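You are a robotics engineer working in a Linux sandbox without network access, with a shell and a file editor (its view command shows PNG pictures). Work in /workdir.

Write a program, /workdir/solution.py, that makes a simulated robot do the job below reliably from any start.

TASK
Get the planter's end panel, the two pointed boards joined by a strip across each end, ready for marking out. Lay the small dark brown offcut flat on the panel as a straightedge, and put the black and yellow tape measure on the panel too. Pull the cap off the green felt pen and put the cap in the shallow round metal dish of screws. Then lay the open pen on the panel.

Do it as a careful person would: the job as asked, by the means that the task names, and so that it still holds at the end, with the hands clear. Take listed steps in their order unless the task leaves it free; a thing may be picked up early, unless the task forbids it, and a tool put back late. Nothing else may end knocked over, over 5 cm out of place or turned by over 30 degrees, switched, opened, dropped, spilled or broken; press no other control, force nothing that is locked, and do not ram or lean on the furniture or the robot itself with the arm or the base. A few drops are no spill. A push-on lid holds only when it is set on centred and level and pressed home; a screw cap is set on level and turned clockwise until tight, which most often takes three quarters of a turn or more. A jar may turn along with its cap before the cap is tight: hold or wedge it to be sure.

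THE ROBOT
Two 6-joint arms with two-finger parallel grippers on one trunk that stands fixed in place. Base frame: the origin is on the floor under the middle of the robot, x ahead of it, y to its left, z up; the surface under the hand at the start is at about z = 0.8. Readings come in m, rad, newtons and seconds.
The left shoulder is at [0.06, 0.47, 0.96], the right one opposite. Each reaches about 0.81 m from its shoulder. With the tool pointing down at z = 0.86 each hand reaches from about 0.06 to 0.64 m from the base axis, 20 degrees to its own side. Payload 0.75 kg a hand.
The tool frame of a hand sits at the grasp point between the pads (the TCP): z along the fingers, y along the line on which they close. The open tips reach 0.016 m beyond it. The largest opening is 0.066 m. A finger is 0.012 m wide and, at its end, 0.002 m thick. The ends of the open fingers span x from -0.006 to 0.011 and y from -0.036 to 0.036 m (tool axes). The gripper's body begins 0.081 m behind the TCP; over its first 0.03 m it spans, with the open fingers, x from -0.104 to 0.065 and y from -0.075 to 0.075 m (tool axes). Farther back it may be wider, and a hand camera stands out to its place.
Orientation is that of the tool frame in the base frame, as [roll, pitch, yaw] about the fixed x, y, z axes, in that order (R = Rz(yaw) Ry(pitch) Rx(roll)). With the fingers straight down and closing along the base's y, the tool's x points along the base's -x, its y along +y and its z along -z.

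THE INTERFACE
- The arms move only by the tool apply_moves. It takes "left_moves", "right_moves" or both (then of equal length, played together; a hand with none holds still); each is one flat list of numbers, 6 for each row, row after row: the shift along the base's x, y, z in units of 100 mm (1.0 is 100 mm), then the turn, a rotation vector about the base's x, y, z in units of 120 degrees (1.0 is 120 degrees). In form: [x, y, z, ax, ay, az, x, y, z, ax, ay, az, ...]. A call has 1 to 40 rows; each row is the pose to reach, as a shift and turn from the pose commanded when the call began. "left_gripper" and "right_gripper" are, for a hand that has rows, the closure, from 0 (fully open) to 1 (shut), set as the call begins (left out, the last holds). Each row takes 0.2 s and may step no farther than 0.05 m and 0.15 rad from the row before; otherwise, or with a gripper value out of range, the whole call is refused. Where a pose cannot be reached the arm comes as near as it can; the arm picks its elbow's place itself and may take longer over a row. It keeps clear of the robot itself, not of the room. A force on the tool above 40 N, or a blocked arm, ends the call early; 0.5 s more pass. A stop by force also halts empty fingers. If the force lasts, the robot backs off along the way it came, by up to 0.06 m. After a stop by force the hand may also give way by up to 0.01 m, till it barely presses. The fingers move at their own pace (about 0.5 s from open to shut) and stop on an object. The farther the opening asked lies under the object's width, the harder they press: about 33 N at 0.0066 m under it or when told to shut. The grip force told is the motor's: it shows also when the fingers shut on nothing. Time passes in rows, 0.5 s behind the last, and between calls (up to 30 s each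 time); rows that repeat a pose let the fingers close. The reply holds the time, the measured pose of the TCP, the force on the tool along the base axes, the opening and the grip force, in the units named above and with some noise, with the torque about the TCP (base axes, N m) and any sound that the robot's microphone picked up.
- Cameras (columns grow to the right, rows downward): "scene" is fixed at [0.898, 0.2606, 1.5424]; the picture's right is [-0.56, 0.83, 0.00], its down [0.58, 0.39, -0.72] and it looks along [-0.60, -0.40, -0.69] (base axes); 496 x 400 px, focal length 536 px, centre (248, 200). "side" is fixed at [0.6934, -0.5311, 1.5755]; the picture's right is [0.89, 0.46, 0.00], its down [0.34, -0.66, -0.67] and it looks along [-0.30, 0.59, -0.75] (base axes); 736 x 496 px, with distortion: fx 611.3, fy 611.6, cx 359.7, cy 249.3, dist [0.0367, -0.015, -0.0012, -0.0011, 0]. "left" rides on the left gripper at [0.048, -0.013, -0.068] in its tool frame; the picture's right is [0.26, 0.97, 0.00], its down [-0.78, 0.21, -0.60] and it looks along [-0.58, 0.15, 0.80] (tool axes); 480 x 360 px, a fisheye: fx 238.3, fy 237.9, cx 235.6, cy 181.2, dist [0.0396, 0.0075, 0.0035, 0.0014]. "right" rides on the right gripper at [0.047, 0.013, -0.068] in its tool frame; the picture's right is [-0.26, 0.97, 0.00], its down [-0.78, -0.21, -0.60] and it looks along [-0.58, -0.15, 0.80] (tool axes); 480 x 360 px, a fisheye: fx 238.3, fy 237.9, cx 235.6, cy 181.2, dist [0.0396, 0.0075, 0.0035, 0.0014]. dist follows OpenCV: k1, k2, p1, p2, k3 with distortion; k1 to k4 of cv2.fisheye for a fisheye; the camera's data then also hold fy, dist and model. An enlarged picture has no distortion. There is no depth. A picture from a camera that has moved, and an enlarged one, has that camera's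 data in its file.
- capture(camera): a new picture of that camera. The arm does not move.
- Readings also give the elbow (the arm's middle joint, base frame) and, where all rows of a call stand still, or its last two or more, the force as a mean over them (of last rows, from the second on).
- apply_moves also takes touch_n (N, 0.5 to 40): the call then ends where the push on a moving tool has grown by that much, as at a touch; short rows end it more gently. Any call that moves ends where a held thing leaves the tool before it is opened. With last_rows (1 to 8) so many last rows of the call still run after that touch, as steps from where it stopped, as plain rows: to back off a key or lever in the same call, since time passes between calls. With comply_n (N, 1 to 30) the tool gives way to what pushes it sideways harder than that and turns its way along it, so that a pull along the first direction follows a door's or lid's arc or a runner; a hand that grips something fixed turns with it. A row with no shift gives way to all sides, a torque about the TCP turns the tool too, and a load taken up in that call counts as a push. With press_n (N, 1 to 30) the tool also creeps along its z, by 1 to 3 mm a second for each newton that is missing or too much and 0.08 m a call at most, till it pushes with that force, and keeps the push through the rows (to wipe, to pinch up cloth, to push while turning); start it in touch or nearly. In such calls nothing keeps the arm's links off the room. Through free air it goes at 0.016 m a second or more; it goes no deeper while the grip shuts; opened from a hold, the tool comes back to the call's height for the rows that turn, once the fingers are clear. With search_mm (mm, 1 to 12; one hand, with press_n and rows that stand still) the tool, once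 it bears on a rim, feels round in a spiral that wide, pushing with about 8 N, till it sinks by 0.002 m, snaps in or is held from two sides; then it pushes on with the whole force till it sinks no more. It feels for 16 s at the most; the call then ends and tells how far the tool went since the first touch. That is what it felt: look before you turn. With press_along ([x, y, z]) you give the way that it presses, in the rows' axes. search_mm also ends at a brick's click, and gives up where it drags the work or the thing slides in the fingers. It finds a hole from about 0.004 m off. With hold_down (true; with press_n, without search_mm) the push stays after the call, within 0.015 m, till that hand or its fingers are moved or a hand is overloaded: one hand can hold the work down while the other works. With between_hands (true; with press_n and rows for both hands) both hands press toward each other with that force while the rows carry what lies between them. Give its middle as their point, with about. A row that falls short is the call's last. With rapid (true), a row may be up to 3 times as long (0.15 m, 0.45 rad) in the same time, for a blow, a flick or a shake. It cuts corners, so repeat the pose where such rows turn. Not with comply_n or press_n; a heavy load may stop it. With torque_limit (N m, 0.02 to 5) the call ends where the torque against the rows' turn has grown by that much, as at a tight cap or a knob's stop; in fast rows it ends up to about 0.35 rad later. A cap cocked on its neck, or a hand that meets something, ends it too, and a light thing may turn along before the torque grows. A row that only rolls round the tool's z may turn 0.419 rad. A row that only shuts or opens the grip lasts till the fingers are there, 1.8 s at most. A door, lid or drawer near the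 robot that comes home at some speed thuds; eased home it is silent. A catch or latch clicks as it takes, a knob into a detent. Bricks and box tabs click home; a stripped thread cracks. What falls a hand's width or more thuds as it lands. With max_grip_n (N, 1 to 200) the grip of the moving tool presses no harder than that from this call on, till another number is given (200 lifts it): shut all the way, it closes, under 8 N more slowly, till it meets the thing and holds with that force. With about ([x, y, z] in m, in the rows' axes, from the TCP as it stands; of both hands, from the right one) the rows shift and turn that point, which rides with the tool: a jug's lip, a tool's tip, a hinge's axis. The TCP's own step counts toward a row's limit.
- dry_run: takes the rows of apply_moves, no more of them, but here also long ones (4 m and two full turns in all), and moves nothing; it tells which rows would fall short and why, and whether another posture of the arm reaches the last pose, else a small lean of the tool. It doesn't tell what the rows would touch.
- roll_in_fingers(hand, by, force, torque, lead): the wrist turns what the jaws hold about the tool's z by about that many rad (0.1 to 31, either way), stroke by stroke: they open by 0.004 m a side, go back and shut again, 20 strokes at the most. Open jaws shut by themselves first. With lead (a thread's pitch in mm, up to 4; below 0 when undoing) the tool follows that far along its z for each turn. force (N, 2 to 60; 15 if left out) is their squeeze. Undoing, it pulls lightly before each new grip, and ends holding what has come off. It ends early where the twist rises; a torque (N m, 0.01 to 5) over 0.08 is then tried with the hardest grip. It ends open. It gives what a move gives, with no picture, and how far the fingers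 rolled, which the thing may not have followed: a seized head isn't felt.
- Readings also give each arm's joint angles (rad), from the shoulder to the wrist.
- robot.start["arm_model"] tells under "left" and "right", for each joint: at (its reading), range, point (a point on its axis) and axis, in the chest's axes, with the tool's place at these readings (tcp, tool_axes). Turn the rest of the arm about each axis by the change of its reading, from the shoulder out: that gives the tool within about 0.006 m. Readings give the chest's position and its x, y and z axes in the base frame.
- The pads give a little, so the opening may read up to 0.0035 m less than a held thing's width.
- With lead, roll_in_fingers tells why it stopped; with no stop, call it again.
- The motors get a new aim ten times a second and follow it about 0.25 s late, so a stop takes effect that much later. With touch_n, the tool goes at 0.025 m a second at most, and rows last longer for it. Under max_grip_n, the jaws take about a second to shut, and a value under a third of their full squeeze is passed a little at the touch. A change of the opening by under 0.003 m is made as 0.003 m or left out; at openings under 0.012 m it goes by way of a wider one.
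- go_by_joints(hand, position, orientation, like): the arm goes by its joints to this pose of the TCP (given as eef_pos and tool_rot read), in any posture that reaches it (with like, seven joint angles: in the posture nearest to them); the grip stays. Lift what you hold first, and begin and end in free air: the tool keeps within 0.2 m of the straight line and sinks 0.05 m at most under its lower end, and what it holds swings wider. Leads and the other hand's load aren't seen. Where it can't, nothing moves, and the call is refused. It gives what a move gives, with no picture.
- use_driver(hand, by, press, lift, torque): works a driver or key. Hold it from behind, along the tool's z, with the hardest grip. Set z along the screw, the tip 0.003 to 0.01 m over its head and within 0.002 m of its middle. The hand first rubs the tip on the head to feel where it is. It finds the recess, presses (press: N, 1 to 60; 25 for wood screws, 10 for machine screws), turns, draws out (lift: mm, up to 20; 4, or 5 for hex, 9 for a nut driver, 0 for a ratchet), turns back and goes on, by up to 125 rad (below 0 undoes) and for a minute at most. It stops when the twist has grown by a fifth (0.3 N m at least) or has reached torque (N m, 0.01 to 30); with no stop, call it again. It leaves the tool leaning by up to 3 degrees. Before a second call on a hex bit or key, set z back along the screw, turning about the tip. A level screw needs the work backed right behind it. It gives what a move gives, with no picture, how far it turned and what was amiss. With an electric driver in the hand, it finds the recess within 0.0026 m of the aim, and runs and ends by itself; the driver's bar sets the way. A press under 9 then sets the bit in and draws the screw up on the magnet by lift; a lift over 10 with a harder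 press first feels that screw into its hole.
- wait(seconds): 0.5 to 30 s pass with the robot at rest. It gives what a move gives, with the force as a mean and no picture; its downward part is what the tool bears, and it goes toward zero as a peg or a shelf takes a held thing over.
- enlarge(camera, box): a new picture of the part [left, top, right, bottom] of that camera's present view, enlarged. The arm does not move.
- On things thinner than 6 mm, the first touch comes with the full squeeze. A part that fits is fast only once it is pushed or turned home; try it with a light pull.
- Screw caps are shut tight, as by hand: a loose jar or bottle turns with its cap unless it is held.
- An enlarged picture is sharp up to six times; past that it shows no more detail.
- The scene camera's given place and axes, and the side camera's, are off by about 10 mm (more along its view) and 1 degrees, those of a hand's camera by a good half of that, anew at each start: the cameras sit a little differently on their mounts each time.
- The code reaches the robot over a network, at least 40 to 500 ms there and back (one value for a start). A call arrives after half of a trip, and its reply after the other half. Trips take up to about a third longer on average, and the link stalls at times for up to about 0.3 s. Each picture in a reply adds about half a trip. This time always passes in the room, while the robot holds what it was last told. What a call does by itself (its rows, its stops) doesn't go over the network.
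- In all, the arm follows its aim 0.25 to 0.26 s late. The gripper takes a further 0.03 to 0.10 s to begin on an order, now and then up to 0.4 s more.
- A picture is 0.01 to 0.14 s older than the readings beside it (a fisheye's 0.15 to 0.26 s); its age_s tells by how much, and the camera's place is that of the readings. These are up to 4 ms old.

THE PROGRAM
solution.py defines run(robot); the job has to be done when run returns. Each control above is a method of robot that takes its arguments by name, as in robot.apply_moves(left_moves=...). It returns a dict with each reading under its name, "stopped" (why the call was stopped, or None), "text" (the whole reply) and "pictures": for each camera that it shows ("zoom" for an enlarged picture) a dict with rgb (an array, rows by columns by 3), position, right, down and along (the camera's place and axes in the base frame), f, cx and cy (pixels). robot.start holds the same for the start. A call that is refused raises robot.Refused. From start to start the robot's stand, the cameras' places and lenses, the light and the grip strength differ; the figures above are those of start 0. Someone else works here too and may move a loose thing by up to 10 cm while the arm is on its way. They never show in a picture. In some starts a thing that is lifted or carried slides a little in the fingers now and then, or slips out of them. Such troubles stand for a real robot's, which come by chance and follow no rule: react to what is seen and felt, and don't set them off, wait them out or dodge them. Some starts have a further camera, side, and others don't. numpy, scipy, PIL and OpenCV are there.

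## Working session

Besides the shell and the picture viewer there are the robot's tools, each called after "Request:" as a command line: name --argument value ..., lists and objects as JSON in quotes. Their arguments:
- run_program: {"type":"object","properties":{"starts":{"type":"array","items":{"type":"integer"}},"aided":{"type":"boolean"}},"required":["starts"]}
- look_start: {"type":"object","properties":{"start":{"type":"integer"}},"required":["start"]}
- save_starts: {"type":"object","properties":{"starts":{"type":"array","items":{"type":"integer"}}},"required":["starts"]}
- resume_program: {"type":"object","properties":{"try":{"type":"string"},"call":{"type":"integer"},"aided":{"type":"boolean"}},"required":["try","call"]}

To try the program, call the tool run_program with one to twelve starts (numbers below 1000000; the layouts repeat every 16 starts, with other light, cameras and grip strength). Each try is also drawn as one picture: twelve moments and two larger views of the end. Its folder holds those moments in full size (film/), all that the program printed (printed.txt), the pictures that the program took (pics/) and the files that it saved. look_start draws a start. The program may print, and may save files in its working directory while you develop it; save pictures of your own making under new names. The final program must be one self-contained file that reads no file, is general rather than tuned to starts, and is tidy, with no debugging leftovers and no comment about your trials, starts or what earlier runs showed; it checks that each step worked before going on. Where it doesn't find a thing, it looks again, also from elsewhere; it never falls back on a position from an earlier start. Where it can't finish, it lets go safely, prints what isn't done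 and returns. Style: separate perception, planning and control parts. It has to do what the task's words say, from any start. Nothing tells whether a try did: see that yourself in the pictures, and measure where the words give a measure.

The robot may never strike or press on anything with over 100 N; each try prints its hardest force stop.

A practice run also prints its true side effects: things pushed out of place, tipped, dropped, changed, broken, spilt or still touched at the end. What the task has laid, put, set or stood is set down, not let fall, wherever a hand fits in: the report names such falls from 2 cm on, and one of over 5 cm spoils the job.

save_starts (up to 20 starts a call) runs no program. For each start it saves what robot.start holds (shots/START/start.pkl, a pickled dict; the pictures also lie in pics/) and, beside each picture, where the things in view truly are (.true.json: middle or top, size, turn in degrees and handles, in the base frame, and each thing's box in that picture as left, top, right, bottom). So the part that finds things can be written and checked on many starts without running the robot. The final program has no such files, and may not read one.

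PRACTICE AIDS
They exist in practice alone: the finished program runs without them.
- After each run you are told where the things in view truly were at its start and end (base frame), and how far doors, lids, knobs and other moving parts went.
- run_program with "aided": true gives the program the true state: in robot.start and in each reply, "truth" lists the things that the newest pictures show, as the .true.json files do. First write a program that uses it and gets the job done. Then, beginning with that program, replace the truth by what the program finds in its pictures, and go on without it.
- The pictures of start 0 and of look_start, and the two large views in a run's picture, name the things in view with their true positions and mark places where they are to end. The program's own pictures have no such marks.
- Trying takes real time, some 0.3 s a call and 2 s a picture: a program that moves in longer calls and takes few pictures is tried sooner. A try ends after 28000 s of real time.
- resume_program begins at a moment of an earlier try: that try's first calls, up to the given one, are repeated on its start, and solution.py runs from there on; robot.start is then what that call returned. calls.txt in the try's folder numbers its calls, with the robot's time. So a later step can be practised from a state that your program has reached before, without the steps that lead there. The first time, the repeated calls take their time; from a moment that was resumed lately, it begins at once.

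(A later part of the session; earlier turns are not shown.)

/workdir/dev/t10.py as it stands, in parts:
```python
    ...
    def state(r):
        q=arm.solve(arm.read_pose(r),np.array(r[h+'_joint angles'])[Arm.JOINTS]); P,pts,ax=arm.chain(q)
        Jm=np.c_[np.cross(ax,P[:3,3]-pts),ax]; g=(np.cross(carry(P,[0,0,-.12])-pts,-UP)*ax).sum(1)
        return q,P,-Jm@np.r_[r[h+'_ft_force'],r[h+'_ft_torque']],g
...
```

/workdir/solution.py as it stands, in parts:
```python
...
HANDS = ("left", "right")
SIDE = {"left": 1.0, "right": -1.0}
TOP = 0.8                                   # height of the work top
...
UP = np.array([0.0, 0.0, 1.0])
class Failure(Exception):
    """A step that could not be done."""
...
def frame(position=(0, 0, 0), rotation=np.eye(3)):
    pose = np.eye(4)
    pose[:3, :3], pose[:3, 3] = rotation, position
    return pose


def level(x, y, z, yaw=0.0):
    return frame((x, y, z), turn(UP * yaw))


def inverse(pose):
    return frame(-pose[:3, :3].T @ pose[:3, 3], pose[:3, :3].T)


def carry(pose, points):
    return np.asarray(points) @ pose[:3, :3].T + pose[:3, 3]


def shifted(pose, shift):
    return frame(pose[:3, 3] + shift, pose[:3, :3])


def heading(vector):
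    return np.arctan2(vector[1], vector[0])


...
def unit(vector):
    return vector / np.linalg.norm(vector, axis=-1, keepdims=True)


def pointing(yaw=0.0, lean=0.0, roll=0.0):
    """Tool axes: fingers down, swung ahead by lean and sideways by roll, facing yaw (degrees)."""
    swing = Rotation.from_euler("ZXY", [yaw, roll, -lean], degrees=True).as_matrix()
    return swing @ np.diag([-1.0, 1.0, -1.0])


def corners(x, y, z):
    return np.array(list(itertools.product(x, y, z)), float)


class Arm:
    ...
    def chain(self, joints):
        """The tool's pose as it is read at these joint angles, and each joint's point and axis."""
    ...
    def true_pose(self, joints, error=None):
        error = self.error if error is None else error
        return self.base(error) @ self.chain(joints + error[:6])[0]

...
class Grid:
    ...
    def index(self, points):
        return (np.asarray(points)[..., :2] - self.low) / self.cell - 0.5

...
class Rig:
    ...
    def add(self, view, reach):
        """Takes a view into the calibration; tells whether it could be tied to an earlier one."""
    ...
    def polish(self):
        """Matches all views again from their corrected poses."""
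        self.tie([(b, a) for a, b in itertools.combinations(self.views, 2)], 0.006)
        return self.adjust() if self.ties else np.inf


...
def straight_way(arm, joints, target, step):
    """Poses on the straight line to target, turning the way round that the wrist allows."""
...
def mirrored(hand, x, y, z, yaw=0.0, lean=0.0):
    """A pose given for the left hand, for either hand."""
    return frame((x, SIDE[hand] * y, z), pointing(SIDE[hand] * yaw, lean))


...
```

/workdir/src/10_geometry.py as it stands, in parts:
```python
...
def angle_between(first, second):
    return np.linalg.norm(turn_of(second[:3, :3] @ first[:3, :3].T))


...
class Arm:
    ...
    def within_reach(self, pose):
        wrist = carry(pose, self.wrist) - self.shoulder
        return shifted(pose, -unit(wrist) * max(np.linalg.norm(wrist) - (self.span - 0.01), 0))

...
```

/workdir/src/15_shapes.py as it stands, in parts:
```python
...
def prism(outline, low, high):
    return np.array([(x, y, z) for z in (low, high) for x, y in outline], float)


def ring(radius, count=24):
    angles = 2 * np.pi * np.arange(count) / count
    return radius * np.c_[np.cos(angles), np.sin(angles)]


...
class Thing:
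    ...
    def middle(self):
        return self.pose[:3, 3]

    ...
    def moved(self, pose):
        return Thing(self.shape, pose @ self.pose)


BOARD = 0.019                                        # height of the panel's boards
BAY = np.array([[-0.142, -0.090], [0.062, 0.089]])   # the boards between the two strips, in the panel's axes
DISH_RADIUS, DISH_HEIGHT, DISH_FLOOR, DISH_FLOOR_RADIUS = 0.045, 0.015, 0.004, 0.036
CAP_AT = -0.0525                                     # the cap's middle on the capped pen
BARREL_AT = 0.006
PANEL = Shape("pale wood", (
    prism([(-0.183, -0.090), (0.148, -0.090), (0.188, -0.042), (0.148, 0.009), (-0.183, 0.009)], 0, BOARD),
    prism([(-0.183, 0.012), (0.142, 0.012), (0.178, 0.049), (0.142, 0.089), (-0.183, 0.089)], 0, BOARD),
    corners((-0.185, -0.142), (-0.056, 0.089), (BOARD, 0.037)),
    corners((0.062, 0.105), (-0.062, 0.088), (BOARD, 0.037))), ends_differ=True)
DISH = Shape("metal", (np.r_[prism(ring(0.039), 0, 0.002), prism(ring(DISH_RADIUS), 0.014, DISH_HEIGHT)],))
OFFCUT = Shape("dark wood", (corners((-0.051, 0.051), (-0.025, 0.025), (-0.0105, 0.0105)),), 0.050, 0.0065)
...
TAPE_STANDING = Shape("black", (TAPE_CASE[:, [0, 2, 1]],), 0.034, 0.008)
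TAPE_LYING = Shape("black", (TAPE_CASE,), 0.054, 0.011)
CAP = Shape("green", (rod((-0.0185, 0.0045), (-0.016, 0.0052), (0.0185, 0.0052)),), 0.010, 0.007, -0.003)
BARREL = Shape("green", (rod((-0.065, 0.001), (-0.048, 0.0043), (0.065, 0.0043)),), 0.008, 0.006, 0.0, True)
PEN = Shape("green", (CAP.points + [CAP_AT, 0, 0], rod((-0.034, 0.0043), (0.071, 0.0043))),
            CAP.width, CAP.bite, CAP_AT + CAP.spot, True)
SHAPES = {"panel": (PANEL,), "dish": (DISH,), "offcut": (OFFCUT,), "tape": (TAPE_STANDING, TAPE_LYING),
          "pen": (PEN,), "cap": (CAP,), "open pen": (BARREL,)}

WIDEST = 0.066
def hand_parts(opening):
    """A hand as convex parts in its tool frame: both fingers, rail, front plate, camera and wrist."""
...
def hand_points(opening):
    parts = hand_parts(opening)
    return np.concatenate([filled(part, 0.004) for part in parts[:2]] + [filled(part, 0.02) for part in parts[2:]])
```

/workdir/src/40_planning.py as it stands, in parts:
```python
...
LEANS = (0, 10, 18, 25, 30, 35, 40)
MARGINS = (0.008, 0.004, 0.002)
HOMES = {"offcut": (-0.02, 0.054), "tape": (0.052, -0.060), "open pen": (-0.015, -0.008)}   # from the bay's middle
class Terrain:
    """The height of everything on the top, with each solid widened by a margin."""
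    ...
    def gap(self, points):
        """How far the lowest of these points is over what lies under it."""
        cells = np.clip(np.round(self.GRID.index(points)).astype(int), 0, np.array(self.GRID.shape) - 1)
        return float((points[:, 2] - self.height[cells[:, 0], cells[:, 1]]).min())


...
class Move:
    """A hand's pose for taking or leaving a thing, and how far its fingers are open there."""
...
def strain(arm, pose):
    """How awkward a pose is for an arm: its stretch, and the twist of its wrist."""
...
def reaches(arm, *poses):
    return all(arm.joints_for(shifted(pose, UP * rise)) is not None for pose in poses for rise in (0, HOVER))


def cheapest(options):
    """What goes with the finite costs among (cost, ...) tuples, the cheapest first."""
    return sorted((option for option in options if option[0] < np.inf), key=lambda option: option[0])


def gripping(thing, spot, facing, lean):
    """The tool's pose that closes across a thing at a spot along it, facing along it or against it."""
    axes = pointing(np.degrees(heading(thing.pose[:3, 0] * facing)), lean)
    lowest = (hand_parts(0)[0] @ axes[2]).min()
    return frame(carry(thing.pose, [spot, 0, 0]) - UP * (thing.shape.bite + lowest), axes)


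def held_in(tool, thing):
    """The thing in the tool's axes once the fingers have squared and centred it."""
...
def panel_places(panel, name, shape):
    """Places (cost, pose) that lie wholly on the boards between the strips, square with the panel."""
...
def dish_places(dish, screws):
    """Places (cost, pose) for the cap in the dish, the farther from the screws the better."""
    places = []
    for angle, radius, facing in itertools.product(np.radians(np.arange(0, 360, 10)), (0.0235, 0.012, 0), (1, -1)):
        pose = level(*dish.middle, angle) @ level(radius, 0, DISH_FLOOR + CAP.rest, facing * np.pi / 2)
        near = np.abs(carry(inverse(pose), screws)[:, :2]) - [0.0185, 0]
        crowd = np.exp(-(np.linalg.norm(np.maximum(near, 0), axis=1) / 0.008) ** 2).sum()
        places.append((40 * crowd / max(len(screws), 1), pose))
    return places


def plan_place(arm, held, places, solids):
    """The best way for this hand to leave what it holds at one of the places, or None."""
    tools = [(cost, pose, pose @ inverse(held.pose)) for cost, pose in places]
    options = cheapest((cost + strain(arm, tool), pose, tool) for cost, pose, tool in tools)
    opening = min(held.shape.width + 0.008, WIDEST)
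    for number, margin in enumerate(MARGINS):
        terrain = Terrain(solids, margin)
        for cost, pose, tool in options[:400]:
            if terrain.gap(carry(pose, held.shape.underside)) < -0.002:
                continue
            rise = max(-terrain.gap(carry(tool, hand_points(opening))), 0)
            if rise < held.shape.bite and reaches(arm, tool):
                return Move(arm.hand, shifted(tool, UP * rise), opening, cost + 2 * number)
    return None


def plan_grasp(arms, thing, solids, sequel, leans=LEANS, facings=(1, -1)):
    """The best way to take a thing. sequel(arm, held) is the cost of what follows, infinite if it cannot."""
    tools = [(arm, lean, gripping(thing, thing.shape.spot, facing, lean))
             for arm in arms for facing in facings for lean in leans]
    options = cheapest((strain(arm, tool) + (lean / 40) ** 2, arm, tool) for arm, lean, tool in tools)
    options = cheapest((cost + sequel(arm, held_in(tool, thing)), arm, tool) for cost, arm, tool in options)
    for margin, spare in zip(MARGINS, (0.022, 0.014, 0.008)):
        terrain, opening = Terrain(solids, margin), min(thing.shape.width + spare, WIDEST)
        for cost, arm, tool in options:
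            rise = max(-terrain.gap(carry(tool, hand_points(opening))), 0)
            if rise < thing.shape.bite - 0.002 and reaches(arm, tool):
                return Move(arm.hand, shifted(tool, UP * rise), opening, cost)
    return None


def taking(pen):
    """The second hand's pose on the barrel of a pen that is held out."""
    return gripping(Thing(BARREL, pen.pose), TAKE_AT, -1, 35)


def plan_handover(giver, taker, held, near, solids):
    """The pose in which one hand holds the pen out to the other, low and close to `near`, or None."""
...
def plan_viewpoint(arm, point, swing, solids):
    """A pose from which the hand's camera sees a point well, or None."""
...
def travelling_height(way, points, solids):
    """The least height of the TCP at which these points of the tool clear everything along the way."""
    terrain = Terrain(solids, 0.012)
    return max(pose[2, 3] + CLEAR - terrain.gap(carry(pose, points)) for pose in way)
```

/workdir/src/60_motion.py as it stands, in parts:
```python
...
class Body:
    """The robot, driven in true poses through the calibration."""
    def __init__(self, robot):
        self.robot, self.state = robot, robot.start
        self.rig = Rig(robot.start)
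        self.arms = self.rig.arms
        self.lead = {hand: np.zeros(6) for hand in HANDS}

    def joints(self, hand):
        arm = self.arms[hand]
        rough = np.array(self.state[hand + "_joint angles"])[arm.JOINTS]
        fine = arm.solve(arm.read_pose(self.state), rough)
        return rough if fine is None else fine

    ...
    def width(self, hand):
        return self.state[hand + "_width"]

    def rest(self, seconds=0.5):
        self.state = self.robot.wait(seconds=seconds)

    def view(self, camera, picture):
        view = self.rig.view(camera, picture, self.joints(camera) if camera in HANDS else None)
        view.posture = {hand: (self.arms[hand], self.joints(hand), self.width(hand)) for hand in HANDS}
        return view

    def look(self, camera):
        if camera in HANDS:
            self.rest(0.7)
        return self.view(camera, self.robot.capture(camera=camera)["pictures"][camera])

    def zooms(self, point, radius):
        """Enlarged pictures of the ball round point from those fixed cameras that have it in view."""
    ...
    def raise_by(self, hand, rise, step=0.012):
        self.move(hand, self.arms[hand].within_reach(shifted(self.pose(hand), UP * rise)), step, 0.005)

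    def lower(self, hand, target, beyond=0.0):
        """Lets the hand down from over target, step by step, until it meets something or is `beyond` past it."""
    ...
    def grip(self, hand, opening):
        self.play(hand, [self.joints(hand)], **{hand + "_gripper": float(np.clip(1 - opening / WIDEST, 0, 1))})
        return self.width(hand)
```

```bash
cd /workdir; cat > src/35_scene.py <<'E'
class Scene:
    """What is known of the top: the things of the job, the screws in the dish and other clutter."""

    def __init__(self):
        self.things, self.clutter = {}, []
        self.screws = np.zeros((0, 3))

    def solids(self, without=None):
        solids = list(self.clutter)
        for name, thing in self.things.items():
            if name == "dish":
                inner, outer = ring(DISH_RADIUS - 0.003), ring(DISH_RADIUS)
                parts = [prism(np.r_[inner[[k - 1, k]], outer[[k - 1, k]]], 0, DISH_HEIGHT) for k in range(len(outer))]
                parts.append(prism(inner, 0, DISH_FLOOR))
                solids += [thing.middle + part for part in parts]
            elif name != without:
                solids += thing.solids
        return solids

    def in_place(self, name):
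        """Whether the cap is in the dish, or another thing lies flat on the panel's boards."""
        thing = self.things[name]
        if name == "cap":
            offset = thing.middle - self.things["dish"].middle
            return np.hypot(*offset[:2]) < DISH_FLOOR_RADIUS and offset[2] < DISH_HEIGHT + CAP.width
        pose = inverse(self.things["panel"].pose) @ thing.pose
        outline = carry(pose, thing.shape.points)[:, :2]
        return ((outline > BAY[0] - 0.006).all() and (outline < BAY[1] + 0.006).all()
                and abs(pose[2, 3] - thing.shape.rest - BOARD) < 0.006)


E
cat > src/70_job.py <<'E'
# ======================================================================================
# Control: the job
# ======================================================================================

PARK = (0.30, 0.50, 1.05)
WAIT = (0.42, 0.36)
SURVEY = [(0.44, 0.32, 1.02, 0, 0), (0.48, 0.22, 0.96, 70, 0), (0.38, 0.18, 0.96, 0, 28),
          (0.42, 0.10, 0.97, -90, 25), (0.45, 0.10, 0.98, -20, 0), (0.36, 0.26, 0.95, -80, -8)]
GOALS = {"offcut": "the offcut lying on the panel", "tape": "the tape measure on the panel",
         "cap": "the pen's cap in the dish", "open pen": "the open pen lying on the panel"}


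def mirrored(hand, x, y, z, yaw=0.0, lean=0.0):
    """A pose given for the left hand, for either hand."""
    return frame((x, SIDE[hand] * y, z), pointing(SIDE[hand] * yaw, lean))


def other_than(hand):
    return HANDS[1 - HANDS.index(hand)]


class Job:
    def __init__(self, robot):
        self.body, self.scene = Body(robot), Scene()
        self.held = self.body.held          # hand -> (name, thing in the tool's axes)
        self.unsure = set()                 # things that must be searched for before they are used
        self.laid = set()                   # things that a hand has set down in their place

    # ---- moving ----

    def free_hands(self):
        return [hand for hand in HANDS if hand not in self.held]

    def holder(self, name):
        return next((hand for hand, (held, _) in self.held.items() if held == name), None)

    def holds(self, hand, width):
        return -0.0045 < self.body.width(hand) - width < 0.004

    def check_holds(self):
        for hand, (name, thing) in self.held.items():
            if not self.holds(hand, thing.shape.width):
                raise Failure(f"the {name} has left the {hand} hand")

    def travel(self, hand, goal, within=0.003):
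        """Up as far as needed, across, and down to the goal."""
        body = self.body
        points, step = hand_points(round(body.width(hand), 3)), 0.035
        if hand in self.held:
            load = self.held[hand][1]
            points, step = np.r_[points, carry(load.pose, load.shape.underside)], 0.02
        way = [body.pose(hand)] + straight_way(body.arms[hand], body.joints(hand), goal, 0.015)
        height = travelling_height(way, points, self.scene.solids())
        near = np.linalg.norm((goal - way[0])[:2, 3]) < 0.01 and angle_between(goal, way[0]) < 0.15
        if not near and way[0][2, 3] < height - 0.004:
            body.raise_by(hand, height - way[0][2, 3])
        if not near and goal[2, 3] < height - 0.004:
            body.move(hand, body.arms[hand].within_reach(shifted(goal, UP * (height - goal[2, 3]))), step, 0.006)
            step = 0.012
        body.move(hand, goal, step, within)
        self.check_holds()

    def park(self, hand):
        pose = self.body.pose(hand)
        if hand in self.held:
            goal = frame((WAIT[0], SIDE[hand] * WAIT[1], pose[2, 3]), pose[:3, :3])
        else:
            goal = mirrored(hand, *PARK)
        if np.linalg.norm((goal - pose)[:3, 3]) > 0.04:
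            self.travel(hand, goal, 0.02)

    def make_room(self, hand, goal):
        other = other_than(hand)
        if other not in self.held or np.linalg.norm((self.body.pose(other) - goal)[:2, 3]) < 0.19:
            self.park(other)

    # ---- looking ----

    def survey(self):
        """Pictures of the whole top from the fixed cameras and the free hands."""
        for hand in HANDS:
            self.park(hand)
        for camera in self.body.rig.fixed:
            yield self.body.look(camera)
        for hand in self.free_hands():
            self.body.grip(hand, WIDEST)
            for pose in SURVEY:
                self.travel(hand, mirrored(hand, *pose), 0.02)
                yield self.body.look(hand)
            self.park(hand)

    def get_bearings(self):
        rig = self.body.rig
        for view in self.survey():
            seen = sum(other.camera == view.camera for other in rig.views)
            rig.add(view, 0.07 if seen < 3 else 0.03)
        if rig.polish() > 0.002:
            raise Failure("the cameras could not be brought to agree")
        for name in ("panel", "dish", "offcut", "tape", "pen"):
            thing = find(name, rig.views, self.scene)
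            if thing is None:
                self.unsure.add(name)
            else:
                self.scene.things[name] = thing
        self.scene.clutter = find_clutter(rig.views, self.scene)

    def look_at(self, point):
        """Pictures of a place from two sides by the hand best suited, and from the fixed cameras."""
        arms, solids, views = self.body.arms, self.scene.solids(), []
        for hand in sorted(HANDS, key=lambda hand: (hand in self.held, np.linalg.norm(arms[hand].shoulder - point))):
            poses = [plan_viewpoint(arms[hand], point, swing, solids) for swing in (-35, 35, 0)]
            for pose in [pose for pose in poses if pose is not None][:2]:
                self.make_room(hand, pose)
                self.travel(hand, pose, 0.01)
                if hand not in self.held and self.body.width(hand) < WIDEST - 0.005:
                    self.body.grip(hand, WIDEST)
                views.append(self.body.look(hand))
            if views:
                break
        return views + self.body.zooms(point, 0.2)

    def search(self, name):
        """Finds a thing anew: round its last known place, and failing that all over the top."""
        self.unsure.add(name)
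        last, thing = self.scene.things.get(name), None
        if last is not None:
            point = np.r_[last.middle[:2], TOP]
            thing = find(name, self.look_at(point), self.scene, point)
        if thing is None:
            thing = find(name, list(self.survey()), self.scene)
        if thing is None:
            raise Failure(f"the {name} cannot be found")
        self.scene.things[name] = thing
        self.unsure.discard(name)

    def check(self, name, hand):
        """Looks whether a thing is where it is thought to be; returns how far off that was."""
        before = self.scene.things[name]
        radius = max(0.09, 1.2 * np.abs(before.shape.points).max())
        thing = confirm(name, [self.body.look(hand)] + self.body.zooms(before.middle, radius), self.scene)
        if thing is None:
            self.search(name)
            return np.inf
        self.scene.things[name] = thing
        return distance_between(before, thing)

    # ---- handling ----

    def places(self, name, shape):
        if name in ("cap", "pen"):
            return dish_places(self.scene.things["dish"], self.scene.screws)
        return panel_places(self.scene.things["panel"], name, shape)

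    def pick(self, name, sequel, **choices):
        body, scene = self.body, self.scene
        for _ in range(4):
            thing = scene.things[name]
            grasp = plan_grasp([body.arms[hand] for hand in self.free_hands()], thing, scene.solids(name), sequel, **choices)
            if grasp is None:
                self.unsure.add(name)
                raise Failure(f"no hand can take the {name}")
            hand = grasp.hand
            self.make_room(hand, grasp.pose)
            self.travel(hand, shifted(grasp.pose, UP * HOVER))
            if self.check(name, hand) < 0.005:
                break
        else:
            raise Failure(f"the {name} is not seen clearly")
        target = scene.things[name].pose @ inverse(thing.pose) @ grasp.pose
        body.grip(hand, grasp.opening)
        self.unsure.add(name)
        self.laid.discard(name)
        short = body.lower(hand, target, 0.003 if thing.shape.width < 0.02 else 0)
        thing = confirm(name, [body.look(hand)], scene)
        if short > 0.005 or thing is None or distance_between(thing, scene.things[name]) > 0.008:
            raise Failure(f"the {hand} hand did not get round the {name}")
        body.grip(hand, 0)
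        if not self.holds(hand, thing.shape.width):
            raise Failure(f"the {hand} hand missed the {name}")
        self.held[hand] = (name, held_in(body.pose(hand), scene.things.pop(name)))
        self.unsure.discard(name)
        body.raise_by(hand, 0.022, 0.008)
        self.check_holds()

    def release(self, hand, opening):
        name, held = self.held.pop(hand)
        self.scene.things[name] = held.moved(self.body.pose(hand))
        self.unsure.add(name)
        self.body.grip(hand, opening)
        self.body.raise_by(hand, 0.02, 0.006)
        self.body.raise_by(hand, 0.035)

    def place(self, name):
        body, scene, hand = self.body, self.scene, self.holder(name)
        held, base = self.held[hand][1], "dish" if name == "cap" else "panel"
        for _ in range(4):
            move = plan_place(body.arms[hand], held, self.places(name, held.shape), scene.solids())
            if move is None:
                raise Failure(f"the {hand} hand cannot bring the {name} to the {base}")
            self.make_room(hand, move.pose)
            self.travel(hand, shifted(move.pose, UP * 0.03))
            if self.check(base, hand) < (0.002 if name == "cap" else 0.005):
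                break
        else:
            raise Failure(f"the {base} is not seen clearly")
        body.lower(hand, move.pose, 0 if name == "cap" else 0.006)
        self.check_holds()
        self.release(hand, move.opening)
        self.laid.add(name)
        self.search(name)

    def transfer(self, name):
        def sequel(arm, held):
            move = plan_place(arm, held, self.places(name, held.shape), self.scene.solids(name))
            return np.inf if move is None else move.cost

        if self.holder(name) is None:
            self.pick(name, sequel)
        self.place(name)

    def handover(self, giver, held):
        arms, things = self.body.arms, self.scene.things
        near = (things["dish"].middle + things["panel"].middle) / 2 - [0.09, 0, 0]
        return plan_handover(giver, arms[other_than(giver.hand)], held, near, self.scene.solids("pen"))

    def uncap(self):
        def sequel(arm, held):
            cap = Thing(CAP, held.pose @ level(CAP_AT, 0, 0))
            move = plan_place(arm, cap, self.places("cap", CAP), self.scene.solids("pen"))
            return np.inf if move is None or self.handover(arm, held) is None else move.cost

        body = self.body
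        if self.holder("pen") is None:
            dish = self.scene.things["dish"]
            self.scene.screws = find_screws(self.look_at(dish.middle), dish)
            self.pick("pen", sequel, leans=(25, 32), facings=(1,))
        giver = self.holder("pen")
        taker, held = other_than(giver), self.held[giver][1]
        give = self.handover(body.arms[giver], held)
        if give is None:
            raise Failure("the hands cannot meet at the pen")
        self.travel(giver, give)
        pen = held.moved(body.pose(giver))
        views = body.zooms(pen.middle, 0.1)
        body.grip(taker, 0.04)
        for offset in ((0, 0.045, -0.07), (0, 0, -0.045)):
            self.travel(taker, taking(pen) @ frame(offset))
            views.append(body.look(taker))
        pen = confirm_held(pen, views)
        if pen is None:
            raise Failure("the pen is not seen in the hand")
        body.move(taker, taking(pen), 0.008, 0.0015)
        body.grip(taker, 0)
        if not self.holds(taker, BARREL.width):
            raise Failure("the second hand missed the pen")
        self.check_holds()
        self.held[taker] = ("open pen", held_in(body.pose(taker), Thing(BARREL, pen.pose @ level(BARREL_AT, 0, 0))))
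        self.held[giver] = ("cap", held_in(body.pose(giver), Thing(CAP, pen.pose @ level(CAP_AT, 0, 0))))
        body.move(giver, shifted(body.pose(giver), -PULL * pen.pose[:3, 0]), 0.004, 0.006)
        self.check_holds()
        body.zooms(pen.middle, 0.1)

    # ---- the whole ----

    def is_done(self, name):
        return name in self.laid and name not in self.unsure and self.scene.in_place(name)

    def recover(self):
        """Notes what the hands have lost and takes the empty ones up and clear."""
        body = self.body
        body.rest(1.0)
        for hand, (name, held) in list(self.held.items()):
            if not self.holds(hand, held.shape.width):
                del self.held[hand]
                self.scene.things[name] = held.moved(body.pose(hand))
                self.unsure.add(name)
        for hand in self.free_hands():
            if body.pose(hand)[2, 3] < TOP + 0.09:
                if body.width(hand) > 0.003:
                    body.grip(hand, body.width(hand) + 0.008)
                body.raise_by(hand, TOP + 0.1 - body.pose(hand)[2, 3])

    def advance(self):
        """Does the next step; tells whether all is done."""
        known = set(self.scene.things) | self.unsure | {name for name, _ in self.held.values()}
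        name = next((name for name in GOALS if not self.is_done(name)), None)
        wanted = "pen" if name == "cap" and "pen" in known else name
        for needed in ("panel", "dish", wanted):
            if needed in self.unsure:
                self.search(needed)
                return False
        if wanted == "pen":
            self.uncap()
        elif name is not None:
            self.transfer(name)
        return name is None

    def work(self):
        self.get_bearings()
        failures = 0
        while failures < 8:
            try:
                if self.advance():
                    break
            except Failure as failure:
                print(f"{failure}; trying again")
                failures += 1
                self.recover()
        for hand in HANDS:
            self.park(hand)


def run(robot):
    Job(robot).work()
E
python - <<'E'
p='/workdir/src/60_motion.py'; s=open(p).read()
s=s.replace("        self.lead = {hand: np.zeros(6) for hand in HANDS}\n","        self.lead = {hand: np.zeros(6) for hand in HANDS}\n        self.held = {}\n")
s=s.replace("        view.posture = {hand: (self.arms[hand], self.joints(hand), self.width(hand)) for hand in HANDS}\n","""        view.robot = {hand: robot_parts(self.arms[hand], self.joints(hand), self.width(hand)) for hand in HANDS}
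        view.loads = [solid for hand, (_, held) in self.held.items() for solid in held.moved(self.pose(hand)).solids]
""")
open(p,'w').write(s)
p='/workdir/src/15_shapes.py'; s=open(p).read()
s=s.replace('''BOARD = 0.019 ''','''def distance_between(first, second):
    """How far the outlines of two things of one kind are apart, seen from above."""
    if first.shape is DISH:
        return np.linalg.norm((first.middle - second.middle)[:2])
    outlines = [np.concatenate(thing.solids)[:, :2] for thing in (first, second)]
    return KDTree(outlines[0]).query(outlines[1])[0].max()


BOARD = 0.019 ''',1)
s=s.rstrip()+'''


def robot_parts(arm, joints, opening):
    """An arm and its hand as convex parts in the base frame; the fingers come first."""
    block = corners(*[(-0.055, 0.055)] * 3)
    links = arm.chain(joints + arm.error[:6])[1][[0, 1, 2, 4]]
    return ([carry(arm.true_pose(joints), part) for part in hand_parts(opening)]
            + [np.r_[a + block, b + block] for a, b in zip(links, links[1:])])


'''
open(p,'w').write(s)
E
cat > dev/aided.py <<'E'


# ---- dev: truth instead of perception
_NAMES={'panel':'planter end panel','dish':'screw dish','offcut':'dark offcut','tape':'tape measure','pen':'felt pen','open pen':'felt pen','cap':'pen cap'}
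def _true(name,T):
    t=T.get(_NAMES[name])
    if t is None or 'centre' not in t: return None
    c=np.array(t['centre']); yaw=np.radians(t['yaw'])
    if name=='panel': return Thing(PANEL,level(c[0],c[1],TOP,yaw))
    if name=='dish': return Thing(DISH,level(c[0],c[1],TOP,0))
    if name=='offcut': return Thing(OFFCUT,level(*c,yaw))
    if name=='tape': return Thing(TAPE_STANDING if t['tilt']<45 else TAPE_LYING,level(*c,yaw))
    yaw+=np.pi/2
    if name=='pen':
        if 'pen cap' in T: d=c-T['pen cap']['centre']; yaw=heading(d)
        return Thing(PEN,level(*c,yaw)@level(-BARREL_AT,0,0))
    return Thing(CAP if name=='cap' else BARREL,level(*c,yaw))
def _truth(views):
    T={}
    for v in views: T.update({t['name']:t for t in v.truth})
    return T
def find(name,views,scene,near=None): return _true(name,_truth(views))
def confirm(name,views,scene):
    t=_true(name,_truth(views))
    if t is None and len(views)==1: return scene.things[name]
    return t if t is not None and distance_between(t,scene.things[name])<0.02 else None
def confirm_held(pen,views):
    T=_truth(views); a,b=np.array(T['pen cap']['centre']),np.array(T['felt pen']['centre']); x=unit(b-a); y=unit(np.cross(UP,x))
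    return Thing(PEN,frame(b-x*BARREL_AT,np.c_[x,y,np.cross(x,y)]))
def find_screws(views,dish): return dish.middle+corners(np.linspace(-.03,.03,13),np.linspace(-.015,.015,7),(0.008,))
def find_clutter(views,scene):
    t=_truth(views).get('brown screw box')
    return [carry(level(*t['centre'],np.radians(t['yaw'])),corners((-.09,.09),(-.05,.1),(-.05,.07)))] if t else []
E
cat > dev/rec.py <<'E'


# ---- dev: recorder
import pickle as _pickle, sys as _sys, traceback as _tb, time as _time
_CALLS=[]; _VIEWS=[]; _ASKS=[]
class _Rec:
    def __init__(s,r): s._r=r; s.start=r.start; s.Refused=r.Refused
    def __getattr__(s,n):
        def f(**k):
            out=getattr(s._r,n)(**k); _CALLS.append((n,k,out))
            if out.get('stopped') or 'reach' in out['text']: print('  !call',len(_CALLS),out.get('stopped'),out['text'][:300].replace('\n',' '))
            return out
        return f
_view=Body.view
def _bview(s,camera,picture):
    v=_view(s,camera,picture); v.truth=_CALLS[-1][2].get('truth',[]); v.call=len(_CALLS); _VIEWS.append(v); return v
Body.view=_bview
def _tdump(t): return None if t is None else ([k for k,v in globals().items() if v is t.shape][0],t.pose)
def _tstr(t): return 'None' if t is None else f'{_tdump(t)[0]} {(t.middle*1000).round(1)} yaw {np.degrees(heading(t.pose[:3,0])):.1f} tilt {np.degrees(np.arccos(min(1,t.pose[2,2]))):.0f}'
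def _wrap_ask(fn):
    g=globals()[fn]
    def f(*a):
        t0=_time.process_time(); out=g(*a); views=[x for x in a if isinstance(x,list)][0]; sc=[x for x in a if isinstance(x,Scene)]
        _ASKS.append(dict(fn=fn,args=[_tdump(x) if isinstance(x,Thing) else x for x in a if not isinstance(x,(list,Scene))],views=[v.call for v in views],things={k:_tdump(t) for k,t in sc[0].things.items()} if sc else {},clutter=sc[0].clutter if sc else [],out=_tdump(out) if isinstance(out,Thing) else out))
        print(f'  [{len(_CALLS)}] #{len(_ASKS)-1} {fn}',a[0] if isinstance(a[0],str) else '',len(views),'->',_tstr(out) if isinstance(out,Thing) or out is None else len(out),f'{_time.process_time()-t0:.1f}s')
        return out
    globals()[fn]=f
for _fn in ('find','confirm','confirm_held','find_screws','find_clutter'): _wrap_ask(_fn)
def _wrap_m(cls,fn):
    g=getattr(cls,fn)
    def f(s,hand,*a,**k):
        n=len(_CALLS); out=g(s,hand,*a,**k); b=s if cls is Body else s.body; P=b.pose(hand)
        miss=f'miss {((P-a[0])[:3,3]*1000).round(1)} {np.degrees(angle_between(P,a[0])):.1f}deg' if a and isinstance(a[0],np.ndarray) else ''
        print(f'[{len(_CALLS)}] {fn} {hand} {(P[:3,3]*1000).round(0)} yaw {np.degrees(heading(-P[:3,0])):.0f} lean {np.degrees(np.arccos(-P[2,2])):.0f} {miss} n={len(_CALLS)-n} F={b.state[hand+"_ft_force"]} w={b.width(hand)} t={b.state["time_s"]}')
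        return out
    setattr(cls,fn,f)
for _c,_fn in ((Body,'lower'),(Body,'grip'),(Body,'move')): _wrap_m(_c,_fn)
_run=run
def run(robot):
    out=_sys.stdout; log=open('log.txt','w',buffering=1)
    class Tee:
        def write(s,x):
            log.write(x)
            if x.strip() and not x.startswith(('[',' ')) and len(x)>25 and not x[0].isupper(): out.write(x+'\n')
        def flush(s): pass
    _sys.stdout=Tee(); np.set_printoptions(suppress=True,linewidth=200)
    try: _run(_Rec(robot))
    except Exception: log.write(_tb.format_exc()); out.write(_tb.format_exc()[-600:])
    finally:
        _sys.stdout=out
        _pickle.dump(dict(start={k:v for k,v in robot.start.items() if k!='pictures'},calls=[(n,k,{a:b for a,b in r.items() if a!='pictures'}) for n,k,r in _CALLS],views={v.call:{k:x for k,x in v.__dict__.items() if not isinstance(x,np.ndarray) or x.ndim<2 or k in('rgb','pose','told')} for v in _VIEWS},asks=_ASKS),open('rec.pkl','wb'))
E
cat > build.sh <<'E'
#!/bin/bash
cd /workdir
case $1 in
 aided) cat src/[0-9]*.py dev/aided.py dev/rec.py > solution.py;;
 dev) cat src/[0-9]*.py dev/rec.py > solution.py;;
 final) cat src/[0-9]*.py > solution.py;;
esac
python -c "import ast;ast.parse(open('solution.py').read())" && wc -l solution.py
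E
chmod +x build.sh; ./build.sh aided; python - <<'E'
import json,glob
n=set()
for f in glob.glob('/workdir/shots/0/pics/*.true.json'):
    for t in json.load(open(f))['things']: n.add(t['name'])
print(n)
E
df -h /workdir | tail -1
```

```text
1268 solution.py
{'wood chip', 'tape lock', 'screw dish', 'pen cap', 'planter end panel', 'felt pen', 'dark offcut', 'wood screw', 'tape measure', 'brown screw box left flap', 'tape hook'}
/dev/vda        252G  1.9G   80G   3% /
```

Request:
run_program --starts '[0]' --aided true

```text
start 0: the program ran to its end; ended at 370 s after 253 calls; force stops 0; side effects: none; picture: runs/008_start0/film.png
truly, at the start (base frame, m): dark offcut middle [0.5, 0.1, 0.81], turned -90.0 degrees; planter end panel middle [0.52, -0.07, 0.819], turned 0.0 degrees; tape measure middle [0.44, -0.25, 0.827], turned 0.0 degrees; felt pen middle [0.32, 0.142, 0.804], turned -91.0 degrees; tape lock middle [0.478, -0.25, 0.833], slid to -0.0 (shut 0.0, open 0.008); tape hook middle [0.45, -0.25, 0.806], slid to -0.0 (shut 0.0, open 0.056); pen cap middle [0.261, 0.142, 0.805], turned -91.0 degrees; wood screw middle [0.455, 0.249, 0.807], turned -12.0 degrees; wood screw middle [0.474, 0.249, 0.807], turned -12.0 degrees; wood screw middle [0.467, 0.251, 0.807], turned 168.0 degrees; screw dish middle [0.48, 0.25, 0.808], turned -90.0 degrees; wood screw middle [0.493, 0.249, 0.807], turned -12.0 degrees; wood screw middle [0.486, 0.251, 0.807], turned 168.0 degrees; wood chip middle [0.628, -0.222, 0.801], turned -30.0 degrees; wood screw middle [0.505, 0.251, 0.807], turned 168.0 degrees; brown screw box left flap middle [0.648, 0.164, 0.91], turned to 6.0 degrees (shut 0.0, open 110.0)
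truly, at the end (base frame, m): dark offcut middle [0.449, -0.017, 0.829], turned 0.0 degrees; planter end panel middle [0.52, -0.07, 0.819], turned 0.0 degrees; tape measure middle [0.528, -0.132, 0.845], turned 0.0 degrees; felt pen middle [0.462, -0.075, 0.822], turned 90.0 degrees; wood screw middle [0.467, 0.251, 0.807], turned 161.0 degrees; pen cap middle [0.46, 0.247, 0.81], turned -176.0 degrees; wood screw middle [0.45, 0.249, 0.807], turned 5.0 degrees; wood screw middle [0.486, 0.251, 0.807], turned 167.0 degrees; screw dish middle [0.48, 0.25, 0.808], turned -90.0 degrees; wood screw middle [0.479, 0.249, 0.807], turned -15.0 degrees; wood screw middle [0.505, 0.251, 0.807], turned 167.0 degrees; wood screw middle [0.493, 0.249, 0.807], turned -13.0 degrees; wood chip middle [0.619, 0.367, 0.801], turned 25.0 degrees; short batten middle [0.663, -0.603, 0.827], turned 0.0 degrees
truly, parts that move: tape lock slides from 0 (shut) to 8 (open) mm: -0 at the start, -0 to -0 on the way, -0 at the end; tape hook slides from 0 (shut) to 56 (open) mm: -0 at the start, -0 to -0 on the way, -0 at the end; brown screw box left flap turns from 0 (shut) to 110 (open) degrees: 6 at the start, 6 to 6 on the way, 6 at the end; brown screw box lid turns from 0 (shut) to 170 (open) degrees: 177.2 at the start, 177.2 to 177.2 on the way, 177.2 at the end; brown screw box lock tab turns from -89 (shut) to 110 (open) degrees: 22 at the start, 22 to 22 on the way, 22 at the end; brown screw box right flap turns from 0 (shut) to 110 (open) degrees: 14 at the start, 14 to 14 on the way, 14 at the end
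```

```bash
cd /workdir; tail -n +28 runs/008_start0/log.txt | cut -c1-140 | sed 's/  */ /g; s/F=\[[^,]*,[^,]*,/Fz=[/'
```

```text
[64] move left [499. 101. 837.] yaw -90 lean 40 miss [-0.7 1.2 -3. ] 0.3deg n=2 Fz=[ 3.5] w=0.0659 t=118.3
[69] lower left [500. 100. 819.] yaw -90 lean 40 miss [ 0.2 -0.4 -1.2] 0.2deg n=7 Fz=[ 4.8] w=0.0659 t=123.5
 [71] #7 confirm offcut 1 -> OFFCUT [500. 100. 810.] yaw -90.0 tilt 0 0.0s
[72] grip left [501. 100. 820.] yaw -90 lean 40 n=1 Fz=[ 4.5] w=0.0489 t=126.2
[74] move left [501. 100. 843.] yaw -90 lean 40 miss [0.4 0.2 1.4] 0.1deg n=2 Fz=[ -5.1] w=0.0489 t=128.8
[75] move left [502. 100. 853.] yaw -90 lean 40 miss [0.7 0. 1.4] 0.2deg n=1 Fz=[ -8.6] w=0.0489 t=129.9
[77] move left [451. -15. 870.] yaw -0 lean 40 miss [-0.4 1. 0.7] 0.2deg n=2 Fz=[ 0.3] w=0.0489 t=135.4
 [81] #8 confirm panel 3 -> PANEL [520. -70. 800.] yaw 0.0 tilt 0 0.0s
[82] move left [450. -15. 858.] yaw -0 lean 40 miss [-0.9 0.6 -1.7] 0.5deg n=1 Fz=[ 3.4] w=0.0489 t=138.4
[87] lower left [452. -17. 842.] yaw -0 lean 41 miss [ 1.3 -0.5 3.1] 0.6deg n=6 Fz=[ 11.0] w=0.0489 t=143.5
[88] grip left [452. -17. 842.] yaw -0 lean 41 n=1 Fz=[ -1.7] w=0.058 t=145.6
[90] move left [452. -16. 860.] yaw 0 lean 41 miss [-0.6 0.6 -1.9] 0.4deg n=2 Fz=[ -8.6] w=0.058 t=148.5
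[91] move left [451. -15. 898.] yaw -0 lean 41 miss [-0.5 1.3 2.1] 0.4deg n=1 Fz=[ -8.7] w=0.058 t=150.1
[93] move left [ 300. 500. 1055.] yaw 0 lean 1 miss [ 0. -0.1 4.8] 0.8deg n=2 Fz=[ -7.6] w=0.058 t=156.0
[95] move right [404. -41. 921.] yaw 14 lean 10 miss [1.8 1.1 4.7] 0.6deg n=2 Fz=[ -3.9] w=0.0659 t=161.5
[98] move right [461. -70. 922.] yaw 84 lean 10 miss [2. 2.3 5.2] 0.8deg n=1 Fz=[ -4.4] w=0.0659 t=166.8
 [102] #9 find offcut 4 -> OFFCUT [449. -16. 829.] yaw 0.0 tilt 0 0.0s
[104] move right [ 440. -252. 879.] yaw 0 lean 25 miss [ 0.4 -1.6 -1.4] 0.4deg n=2 Fz=[ -4.2] w=0.0659 t=174.8
 [108] #10 confirm tape 3 -> TAPE_STANDING [ 440. -250. 827.] yaw 0.0 tilt 0 0.0s
[109] grip right [ 440. -252. 880.] yaw -0 lean 25 n=1 Fz=[ -4.3] w=0.0561 t=177.9
[110] move right [ 439. -250. 856.] yaw 0 lean 25 miss [-1.1 -0.4 0.6] 0.2deg n=1 Fz=[ 6.2] w=0.0561 t=179.6
[115] lower right [ 440. -250. 835.] yaw -0 lean 25 miss [-0.2 0.1 -0.7] 0.5deg n=6 Fz=[ 5.3] w=0.0561 t=184.7
 [117] #11 confirm tape 1 -> TAPE_STANDING [ 440. -250. 827.] yaw 0.0 tilt 0 0.0s
[118] grip right [ 440. -250. 834.] yaw 0 lean 25 n=1 Fz=[ 3.0] w=0.0334 t=187.4
[120] move right [ 441. -251. 855.] yaw -0 lean 25 miss [ 0.6 -0.6 -1.1] 0.3deg n=2 Fz=[ -10.1] w=0.0334 t=190.0
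[121] move right [ 442. -250. 866.] yaw -0 lean 25 miss [0.9 0.7 0.5] 0.2deg n=1 Fz=[ -10.6] w=0.0334 t=191.3
[124] move right [ 526. -132. 882.] yaw 0 lean 25 miss [-0.1 0.7 -0.6] 0.1deg n=3 Fz=[ 1.6] w=0.0334 t=196.3
 [128] #12 confirm panel 3 -> PANEL [520. -70. 800.] yaw 0.0 tilt 0 0.0s
[129] move right [ 527. -132. 874.] yaw 0 lean 25 miss [0.7 1.4 0.7] 0.3deg n=1 Fz=[ 3.5] w=0.0334 t=199.3
[134] lower right [ 527. -133. 852.] yaw -0 lean 26 miss [ 0.8 -0.1 -0.5] 0.5deg n=6 Fz=[ 8.4] w=0.0334 t=204.7
[135] grip right [ 527. -133. 852.] yaw -0 lean 26 n=1 Fz=[ 0.4] w=0.0424 t=206.8
[137] move right [ 526. -134. 872.] yaw 0 lean 25 miss [-1.1 -0.7 -0.9] 0.5deg n=2 Fz=[ -8.6] w=0.0424 t=209.6
[138] move right [ 526. -135. 908.] yaw -0 lean 26 miss [-0.2 -1.1 1.3] 0.4deg n=1 Fz=[ -5.8] w=0.0424 t=211.2
[139] move right [ 496. -145. 933.] yaw 1 lean 1 miss [2.7 1.1 8.8] 0.9deg n=1 Fz=[ -5.4] w=0.0424 t=213.3
[140] grip right [ 496. -145. 933.] yaw 1 lean 1 n=1 Fz=[ -0.4] w=0.0659 t=215.3
[143] move right [ 521. -188. 915.] yaw 71 lean 10 miss [ 0.1 0.5 -1.2] 0.3deg n=1 Fz=[ 1.8] w=0.0659 t=221.1
 [147] #13 find tape 4 -> TAPE_STANDING [ 528. -132. 845.] yaw 0.0 tilt 0 0.0s
[148] move right [ 300. -497. 1046.] yaw 0 lean 0 miss [ 0.1 2.8 -4.2] 0.3deg n=1 Fz=[ 4.6] w=0.0659 t=227.2
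[149] move left [479. 286. 932.] yaw -62 lean 1 miss [2.8 0.2 5.7] 0.9deg n=1 Fz=[ -1.9] w=0.058 t=230.8
[150] grip left [479. 285. 931.] yaw -62 lean 1 n=1 Fz=[ -2.2] w=0.0659 t=232.0
[153] move left [445. 259. 925.] yaw 7 lean 0 miss [ 0. 0.3 -1.5] 0.6deg n=1 Fz=[ -0.5] w=0.0659 t=237.4
 [156] #14 find_screws 3 -> 91 0.0s
[157] move left [259. 142. 861.] yaw 1 lean 32 miss [ 0.3 0.2 -0.6] 0.9deg n=1 Fz=[ 4.9] w=0.0659 t=247.1
 [161] #15 confirm pen 3 -> PEN [314. 142. 804.] yaw 0.0 tilt 0 0.0s
[162] grip left [258. 144. 860.] yaw 1 lean 32 n=1 Fz=[ 4.3] w=0.0319 t=250.1
[163] move left [258. 143. 836.] yaw -0 lean 32 miss [-0.1 1. -1.1] 0.5deg n=1 Fz=[ 6.5] w=0.0319 t=251.8
[169] lower left [258. 141. 814.] yaw 0 lean 32 miss [-0.2 -1.1 -2.7] 0.4deg n=7 Fz=[ 5.4] w=0.0319 t=257.9
 [171] #16 confirm pen 1 -> PEN [314. 142. 804.] yaw 0.0 tilt 0 0.0s
[172] grip left [258. 140. 814.] yaw -0 lean 32 n=1 Fz=[ 4.9] w=0.0092 t=260.6
[174] move left [259. 138. 837.] yaw -0 lean 32 miss [ 0.9 -2. 1.4] 0.5deg n=2 Fz=[ -8.3] w=0.0092 t=263.3
[175] move left [259. 139. 867.] yaw -0 lean 32 miss [0.1 0.6 1. ] 0.3deg n=1 Fz=[ -10.3] w=0.0092 t=265.2
[177] move left [456. 143. 868.] yaw -107 lean 31 miss [-0.1 0.1 1.8] 0.7deg n=2 Fz=[ 2.1] w=0.0092 t=271.5
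[178] move left [456. 144. 851.] yaw -107 lean 32 miss [-0.6 0.9 -0.8] 0.3deg n=1 Fz=[ 5.1] w=0.0092 t=272.7
[181] grip right [ 297. -497. 1046.] yaw 0 lean 0 n=1 Fz=[ -1.2] w=0.0399 t=274.3
[183] move right [371. 26. 911.] yaw 73 lean 35 miss [-1. 0.4 1.4] 0.3deg n=2 Fz=[ -0.5] w=0.0399 t=280.6
[186] move right [418. 29. 889.] yaw 73 lean 35 miss [-0.8 2.6 0.7] 0.5deg n=1 Fz=[ -0.6] w=0.0399 t=283.4
 [188] #17 confirm_held 4 -> PEN [434.7 89.7 838. ] yaw -106.9 tilt 0 0.0s
[193] move right [424. 49. 848.] yaw 73 lean 35 miss [ 1.2 -0.6 -1. ] 0.2deg n=5 Fz=[ -5.9] w=0.0399 t=291.4
[194] grip right [424. 49. 848.] yaw 73 lean 35 n=1 Fz=[ -2.2] w=0.0076 t=292.6
[195] move left [468. 186. 845.] yaw -107 lean 32 miss [-0.2 -2. -1.8] 0.3deg n=1 Fz=[ -6.5] w=0.0092 t=296.5
[198] move left [466. 253. 851.] yaw -80 lean 32 miss [-1.1 -1.5 -1.2] 0.3deg n=1 Fz=[ -6.0] w=0.0092 t=298.9
 [201] #18 confirm dish 2 -> DISH [480. 250. 800.] yaw 0.0 tilt 0 0.0s
[203] move left [468. 255. 841.] yaw -80 lean 32 miss [ 0.7 1. -0.7] 0.3deg n=2 Fz=[ 3.5] w=0.0092 t=303.1
[209] lower left [468. 253. 824.] yaw -80 lean 32 miss [ 0.5 -1.3 2.3] 0.3deg n=8 Fz=[ 11.6] w=0.0092 t=309.3
[210] grip left [467. 253. 824.] yaw -80 lean 32 n=1 Fz=[ 0.4] w=0.0183 t=310.7
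[212] move left [468. 254. 844.] yaw -80 lean 32 miss [0.8 0.9 0.5] 0.2deg n=2 Fz=[ -8.0] w=0.0183 t=313.6
[213] move left [467. 254. 882.] yaw -80 lean 32 miss [-0.7 -0.1 2.1] 0.3deg n=1 Fz=[ -9.5] w=0.0183 t=315.2
[214] move left [466. 282. 933.] yaw -64 lean 1 miss [0.2 0. 6.3] 0.8deg n=1 Fz=[ -2.9] w=0.0183 t=318.2
[215] grip left [465. 281. 933.] yaw -64 lean 1 n=1 Fz=[ -0.8] w=0.0659 t=319.5
[218] move left [433. 257. 921.] yaw 6 lean 1 miss [-1.1 1. -5.8] 0.8deg n=1 Fz=[ -0.6] w=0.0659 t=324.8
 [222] #19 find cap 4 -> CAP [460. 247. 810.] yaw -86.0 tilt 0 0.0s
[223] move left [ 297. 498. 1044.] yaw 0 lean 0 miss [-2.7 -1.5 -6. ] 0.5deg n=1 Fz=[ -7.7] w=0.0659 t=329.9
[225] move right [425. 51. 868.] yaw 73 lean 36 miss [ 0.6 -0.4 -0.5] 0.2deg n=2 Fz=[ -6.7] w=0.0076 t=332.3
[226] move right [428. -75. 868.] yaw -1 lean 35 miss [0.6 1.1 2.4] 0.7deg n=1 Fz=[ 1.5] w=0.0076 t=336.3
 [230] #20 confirm panel 3 -> PANEL [520. -70. 800.] yaw 0.0 tilt 0 0.0s
[231] move right [428. -76. 858.] yaw -0 lean 35 miss [0.4 0.2 1.5] 0.3deg n=1 Fz=[ 5.4] w=0.0076 t=339.4
[239] lower right [428. -75. 835.] yaw 0 lean 35 miss [ 0.7 0.9 -0.5] 0.4deg n=9 Fz=[ 10.5] w=0.0076 t=347.6
[240] grip right [428. -75. 835.] yaw 0 lean 35 n=1 Fz=[ 10.7] w=0.016 t=348.8
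[242] move right [428. -76. 857.] yaw -0 lean 35 miss [-0.4 -0.4 1.4] 0.3deg n=2 Fz=[ -7.0] w=0.0155 t=351.7
[243] move right [427. -78. 891.] yaw 0 lean 35 miss [-0.5 -1.8 -0.7] 0.4deg n=1 Fz=[ -8.6] w=0.0155 t=353.3
[244] move right [434. -91. 932.] yaw 9 lean 1 miss [1. 1.8 8. ] 0.7deg n=1 Fz=[ -4.8] w=0.0155 t=356.1
[245] grip right [434. -91. 933.] yaw 9 lean 1 n=1 Fz=[ -0.5] w=0.0659 t=358.4
[248] move right [ 473. -109. 928.] yaw 79 lean 1 miss [2.8 1.4 3.2] 0.8deg n=1 Fz=[ -4.7] w=0.0659 t=363.7
 [252] #21 find open pen 4 -> BARREL [462. -75. 822.] yaw 180.0 tilt 0 0.0s
[253] move right [ 301. -499. 1046.] yaw 0 lean 0 miss [ 1.4 0.8 -3.5] 0.2deg n=1 Fz=[ 2.3] w=0.0659 t=369.8
```

```bash
cd /workdir; python - <<'E'
p='/workdir/src/40_planning.py'; s=open(p).read()
a=s.index("def plan_place"); b=s.index("def taking")
s=s[:a]+'''def plan_place(arm, held, places, solids):
    """The best way for this hand to leave what it holds at one of the places, or None."""
    tools = [(cost, pose, pose @ inverse(held.pose)) for cost, pose in places]
    options = cheapest((cost + strain(arm, tool), pose, tool) for cost, pose, tool in tools)
    opening, moves = min(held.shape.width + held.shape.play, WIDEST), []
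    for margin, risk in MARGINS:
        terrain = Terrain(solids, margin)
        for cost, pose, tool in options:
            if terrain.gap(carry(pose, held.shape.underside)) < -0.002:
                continue
            rise = max(-terrain.gap(carry(tool, hand_points(opening))), 0)
            if rise < held.shape.bite and reaches(arm, tool):
                moves.append(Move(arm.hand, shifted(tool, UP * rise), opening, cost + risk))
                break
    return min(moves, key=lambda move: move.cost, default=None)


def plan_grasp(arms, thing, solids, sequel, leans=LEANS, facings=(1, -1)):
    """The best way to take a thing. sequel(arm, held) is the cost of what follows, infinite if it cannot."""
    tools = [(arm, lean, gripping(thing, thing.shape.spot, facing, lean))
             for arm in arms for facing in facings for lean in leans]
    options = cheapest((strain(arm, tool) + (lean / 30) ** 2, arm, tool) for arm, lean, tool in tools)
    options = cheapest((cost + sequel(arm, held_in(tool, thing)), arm, tool) for cost, arm, tool in options)
    moves = []
    for (margin, risk), spare in zip(MARGINS, (0.022, 0.014, 0.008)):
        terrain, opening = Terrain(solids, margin), min(thing.shape.width + spare, WIDEST)
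        for cost, arm, tool in options:
            rise = max(-terrain.gap(carry(tool, hand_points(opening))), 0)
            if rise < thing.shape.bite - 0.002 and reaches(arm, tool):
                moves.append(Move(arm.hand, shifted(tool, UP * rise), opening, cost + risk))
                break
    return min(moves, key=lambda move: move.cost, default=None)


'''+s[b:]
s=s.replace("MARGINS = (0.008, 0.004, 0.002)","MARGINS = ((0.008, 0), (0.004, 2), (0.002, 4))      # room left round obstacles, and the cost of so little")
s=s.replace("40 * crowd","100 * crowd")
s=s.replace("held.shape.width + held.shape.play","held.shape.width + (0.005 if held.shape is CAP else 0.009)")
open(p,'w').write(s)
E
./build.sh aided
```

```text
1271 solution.py
```

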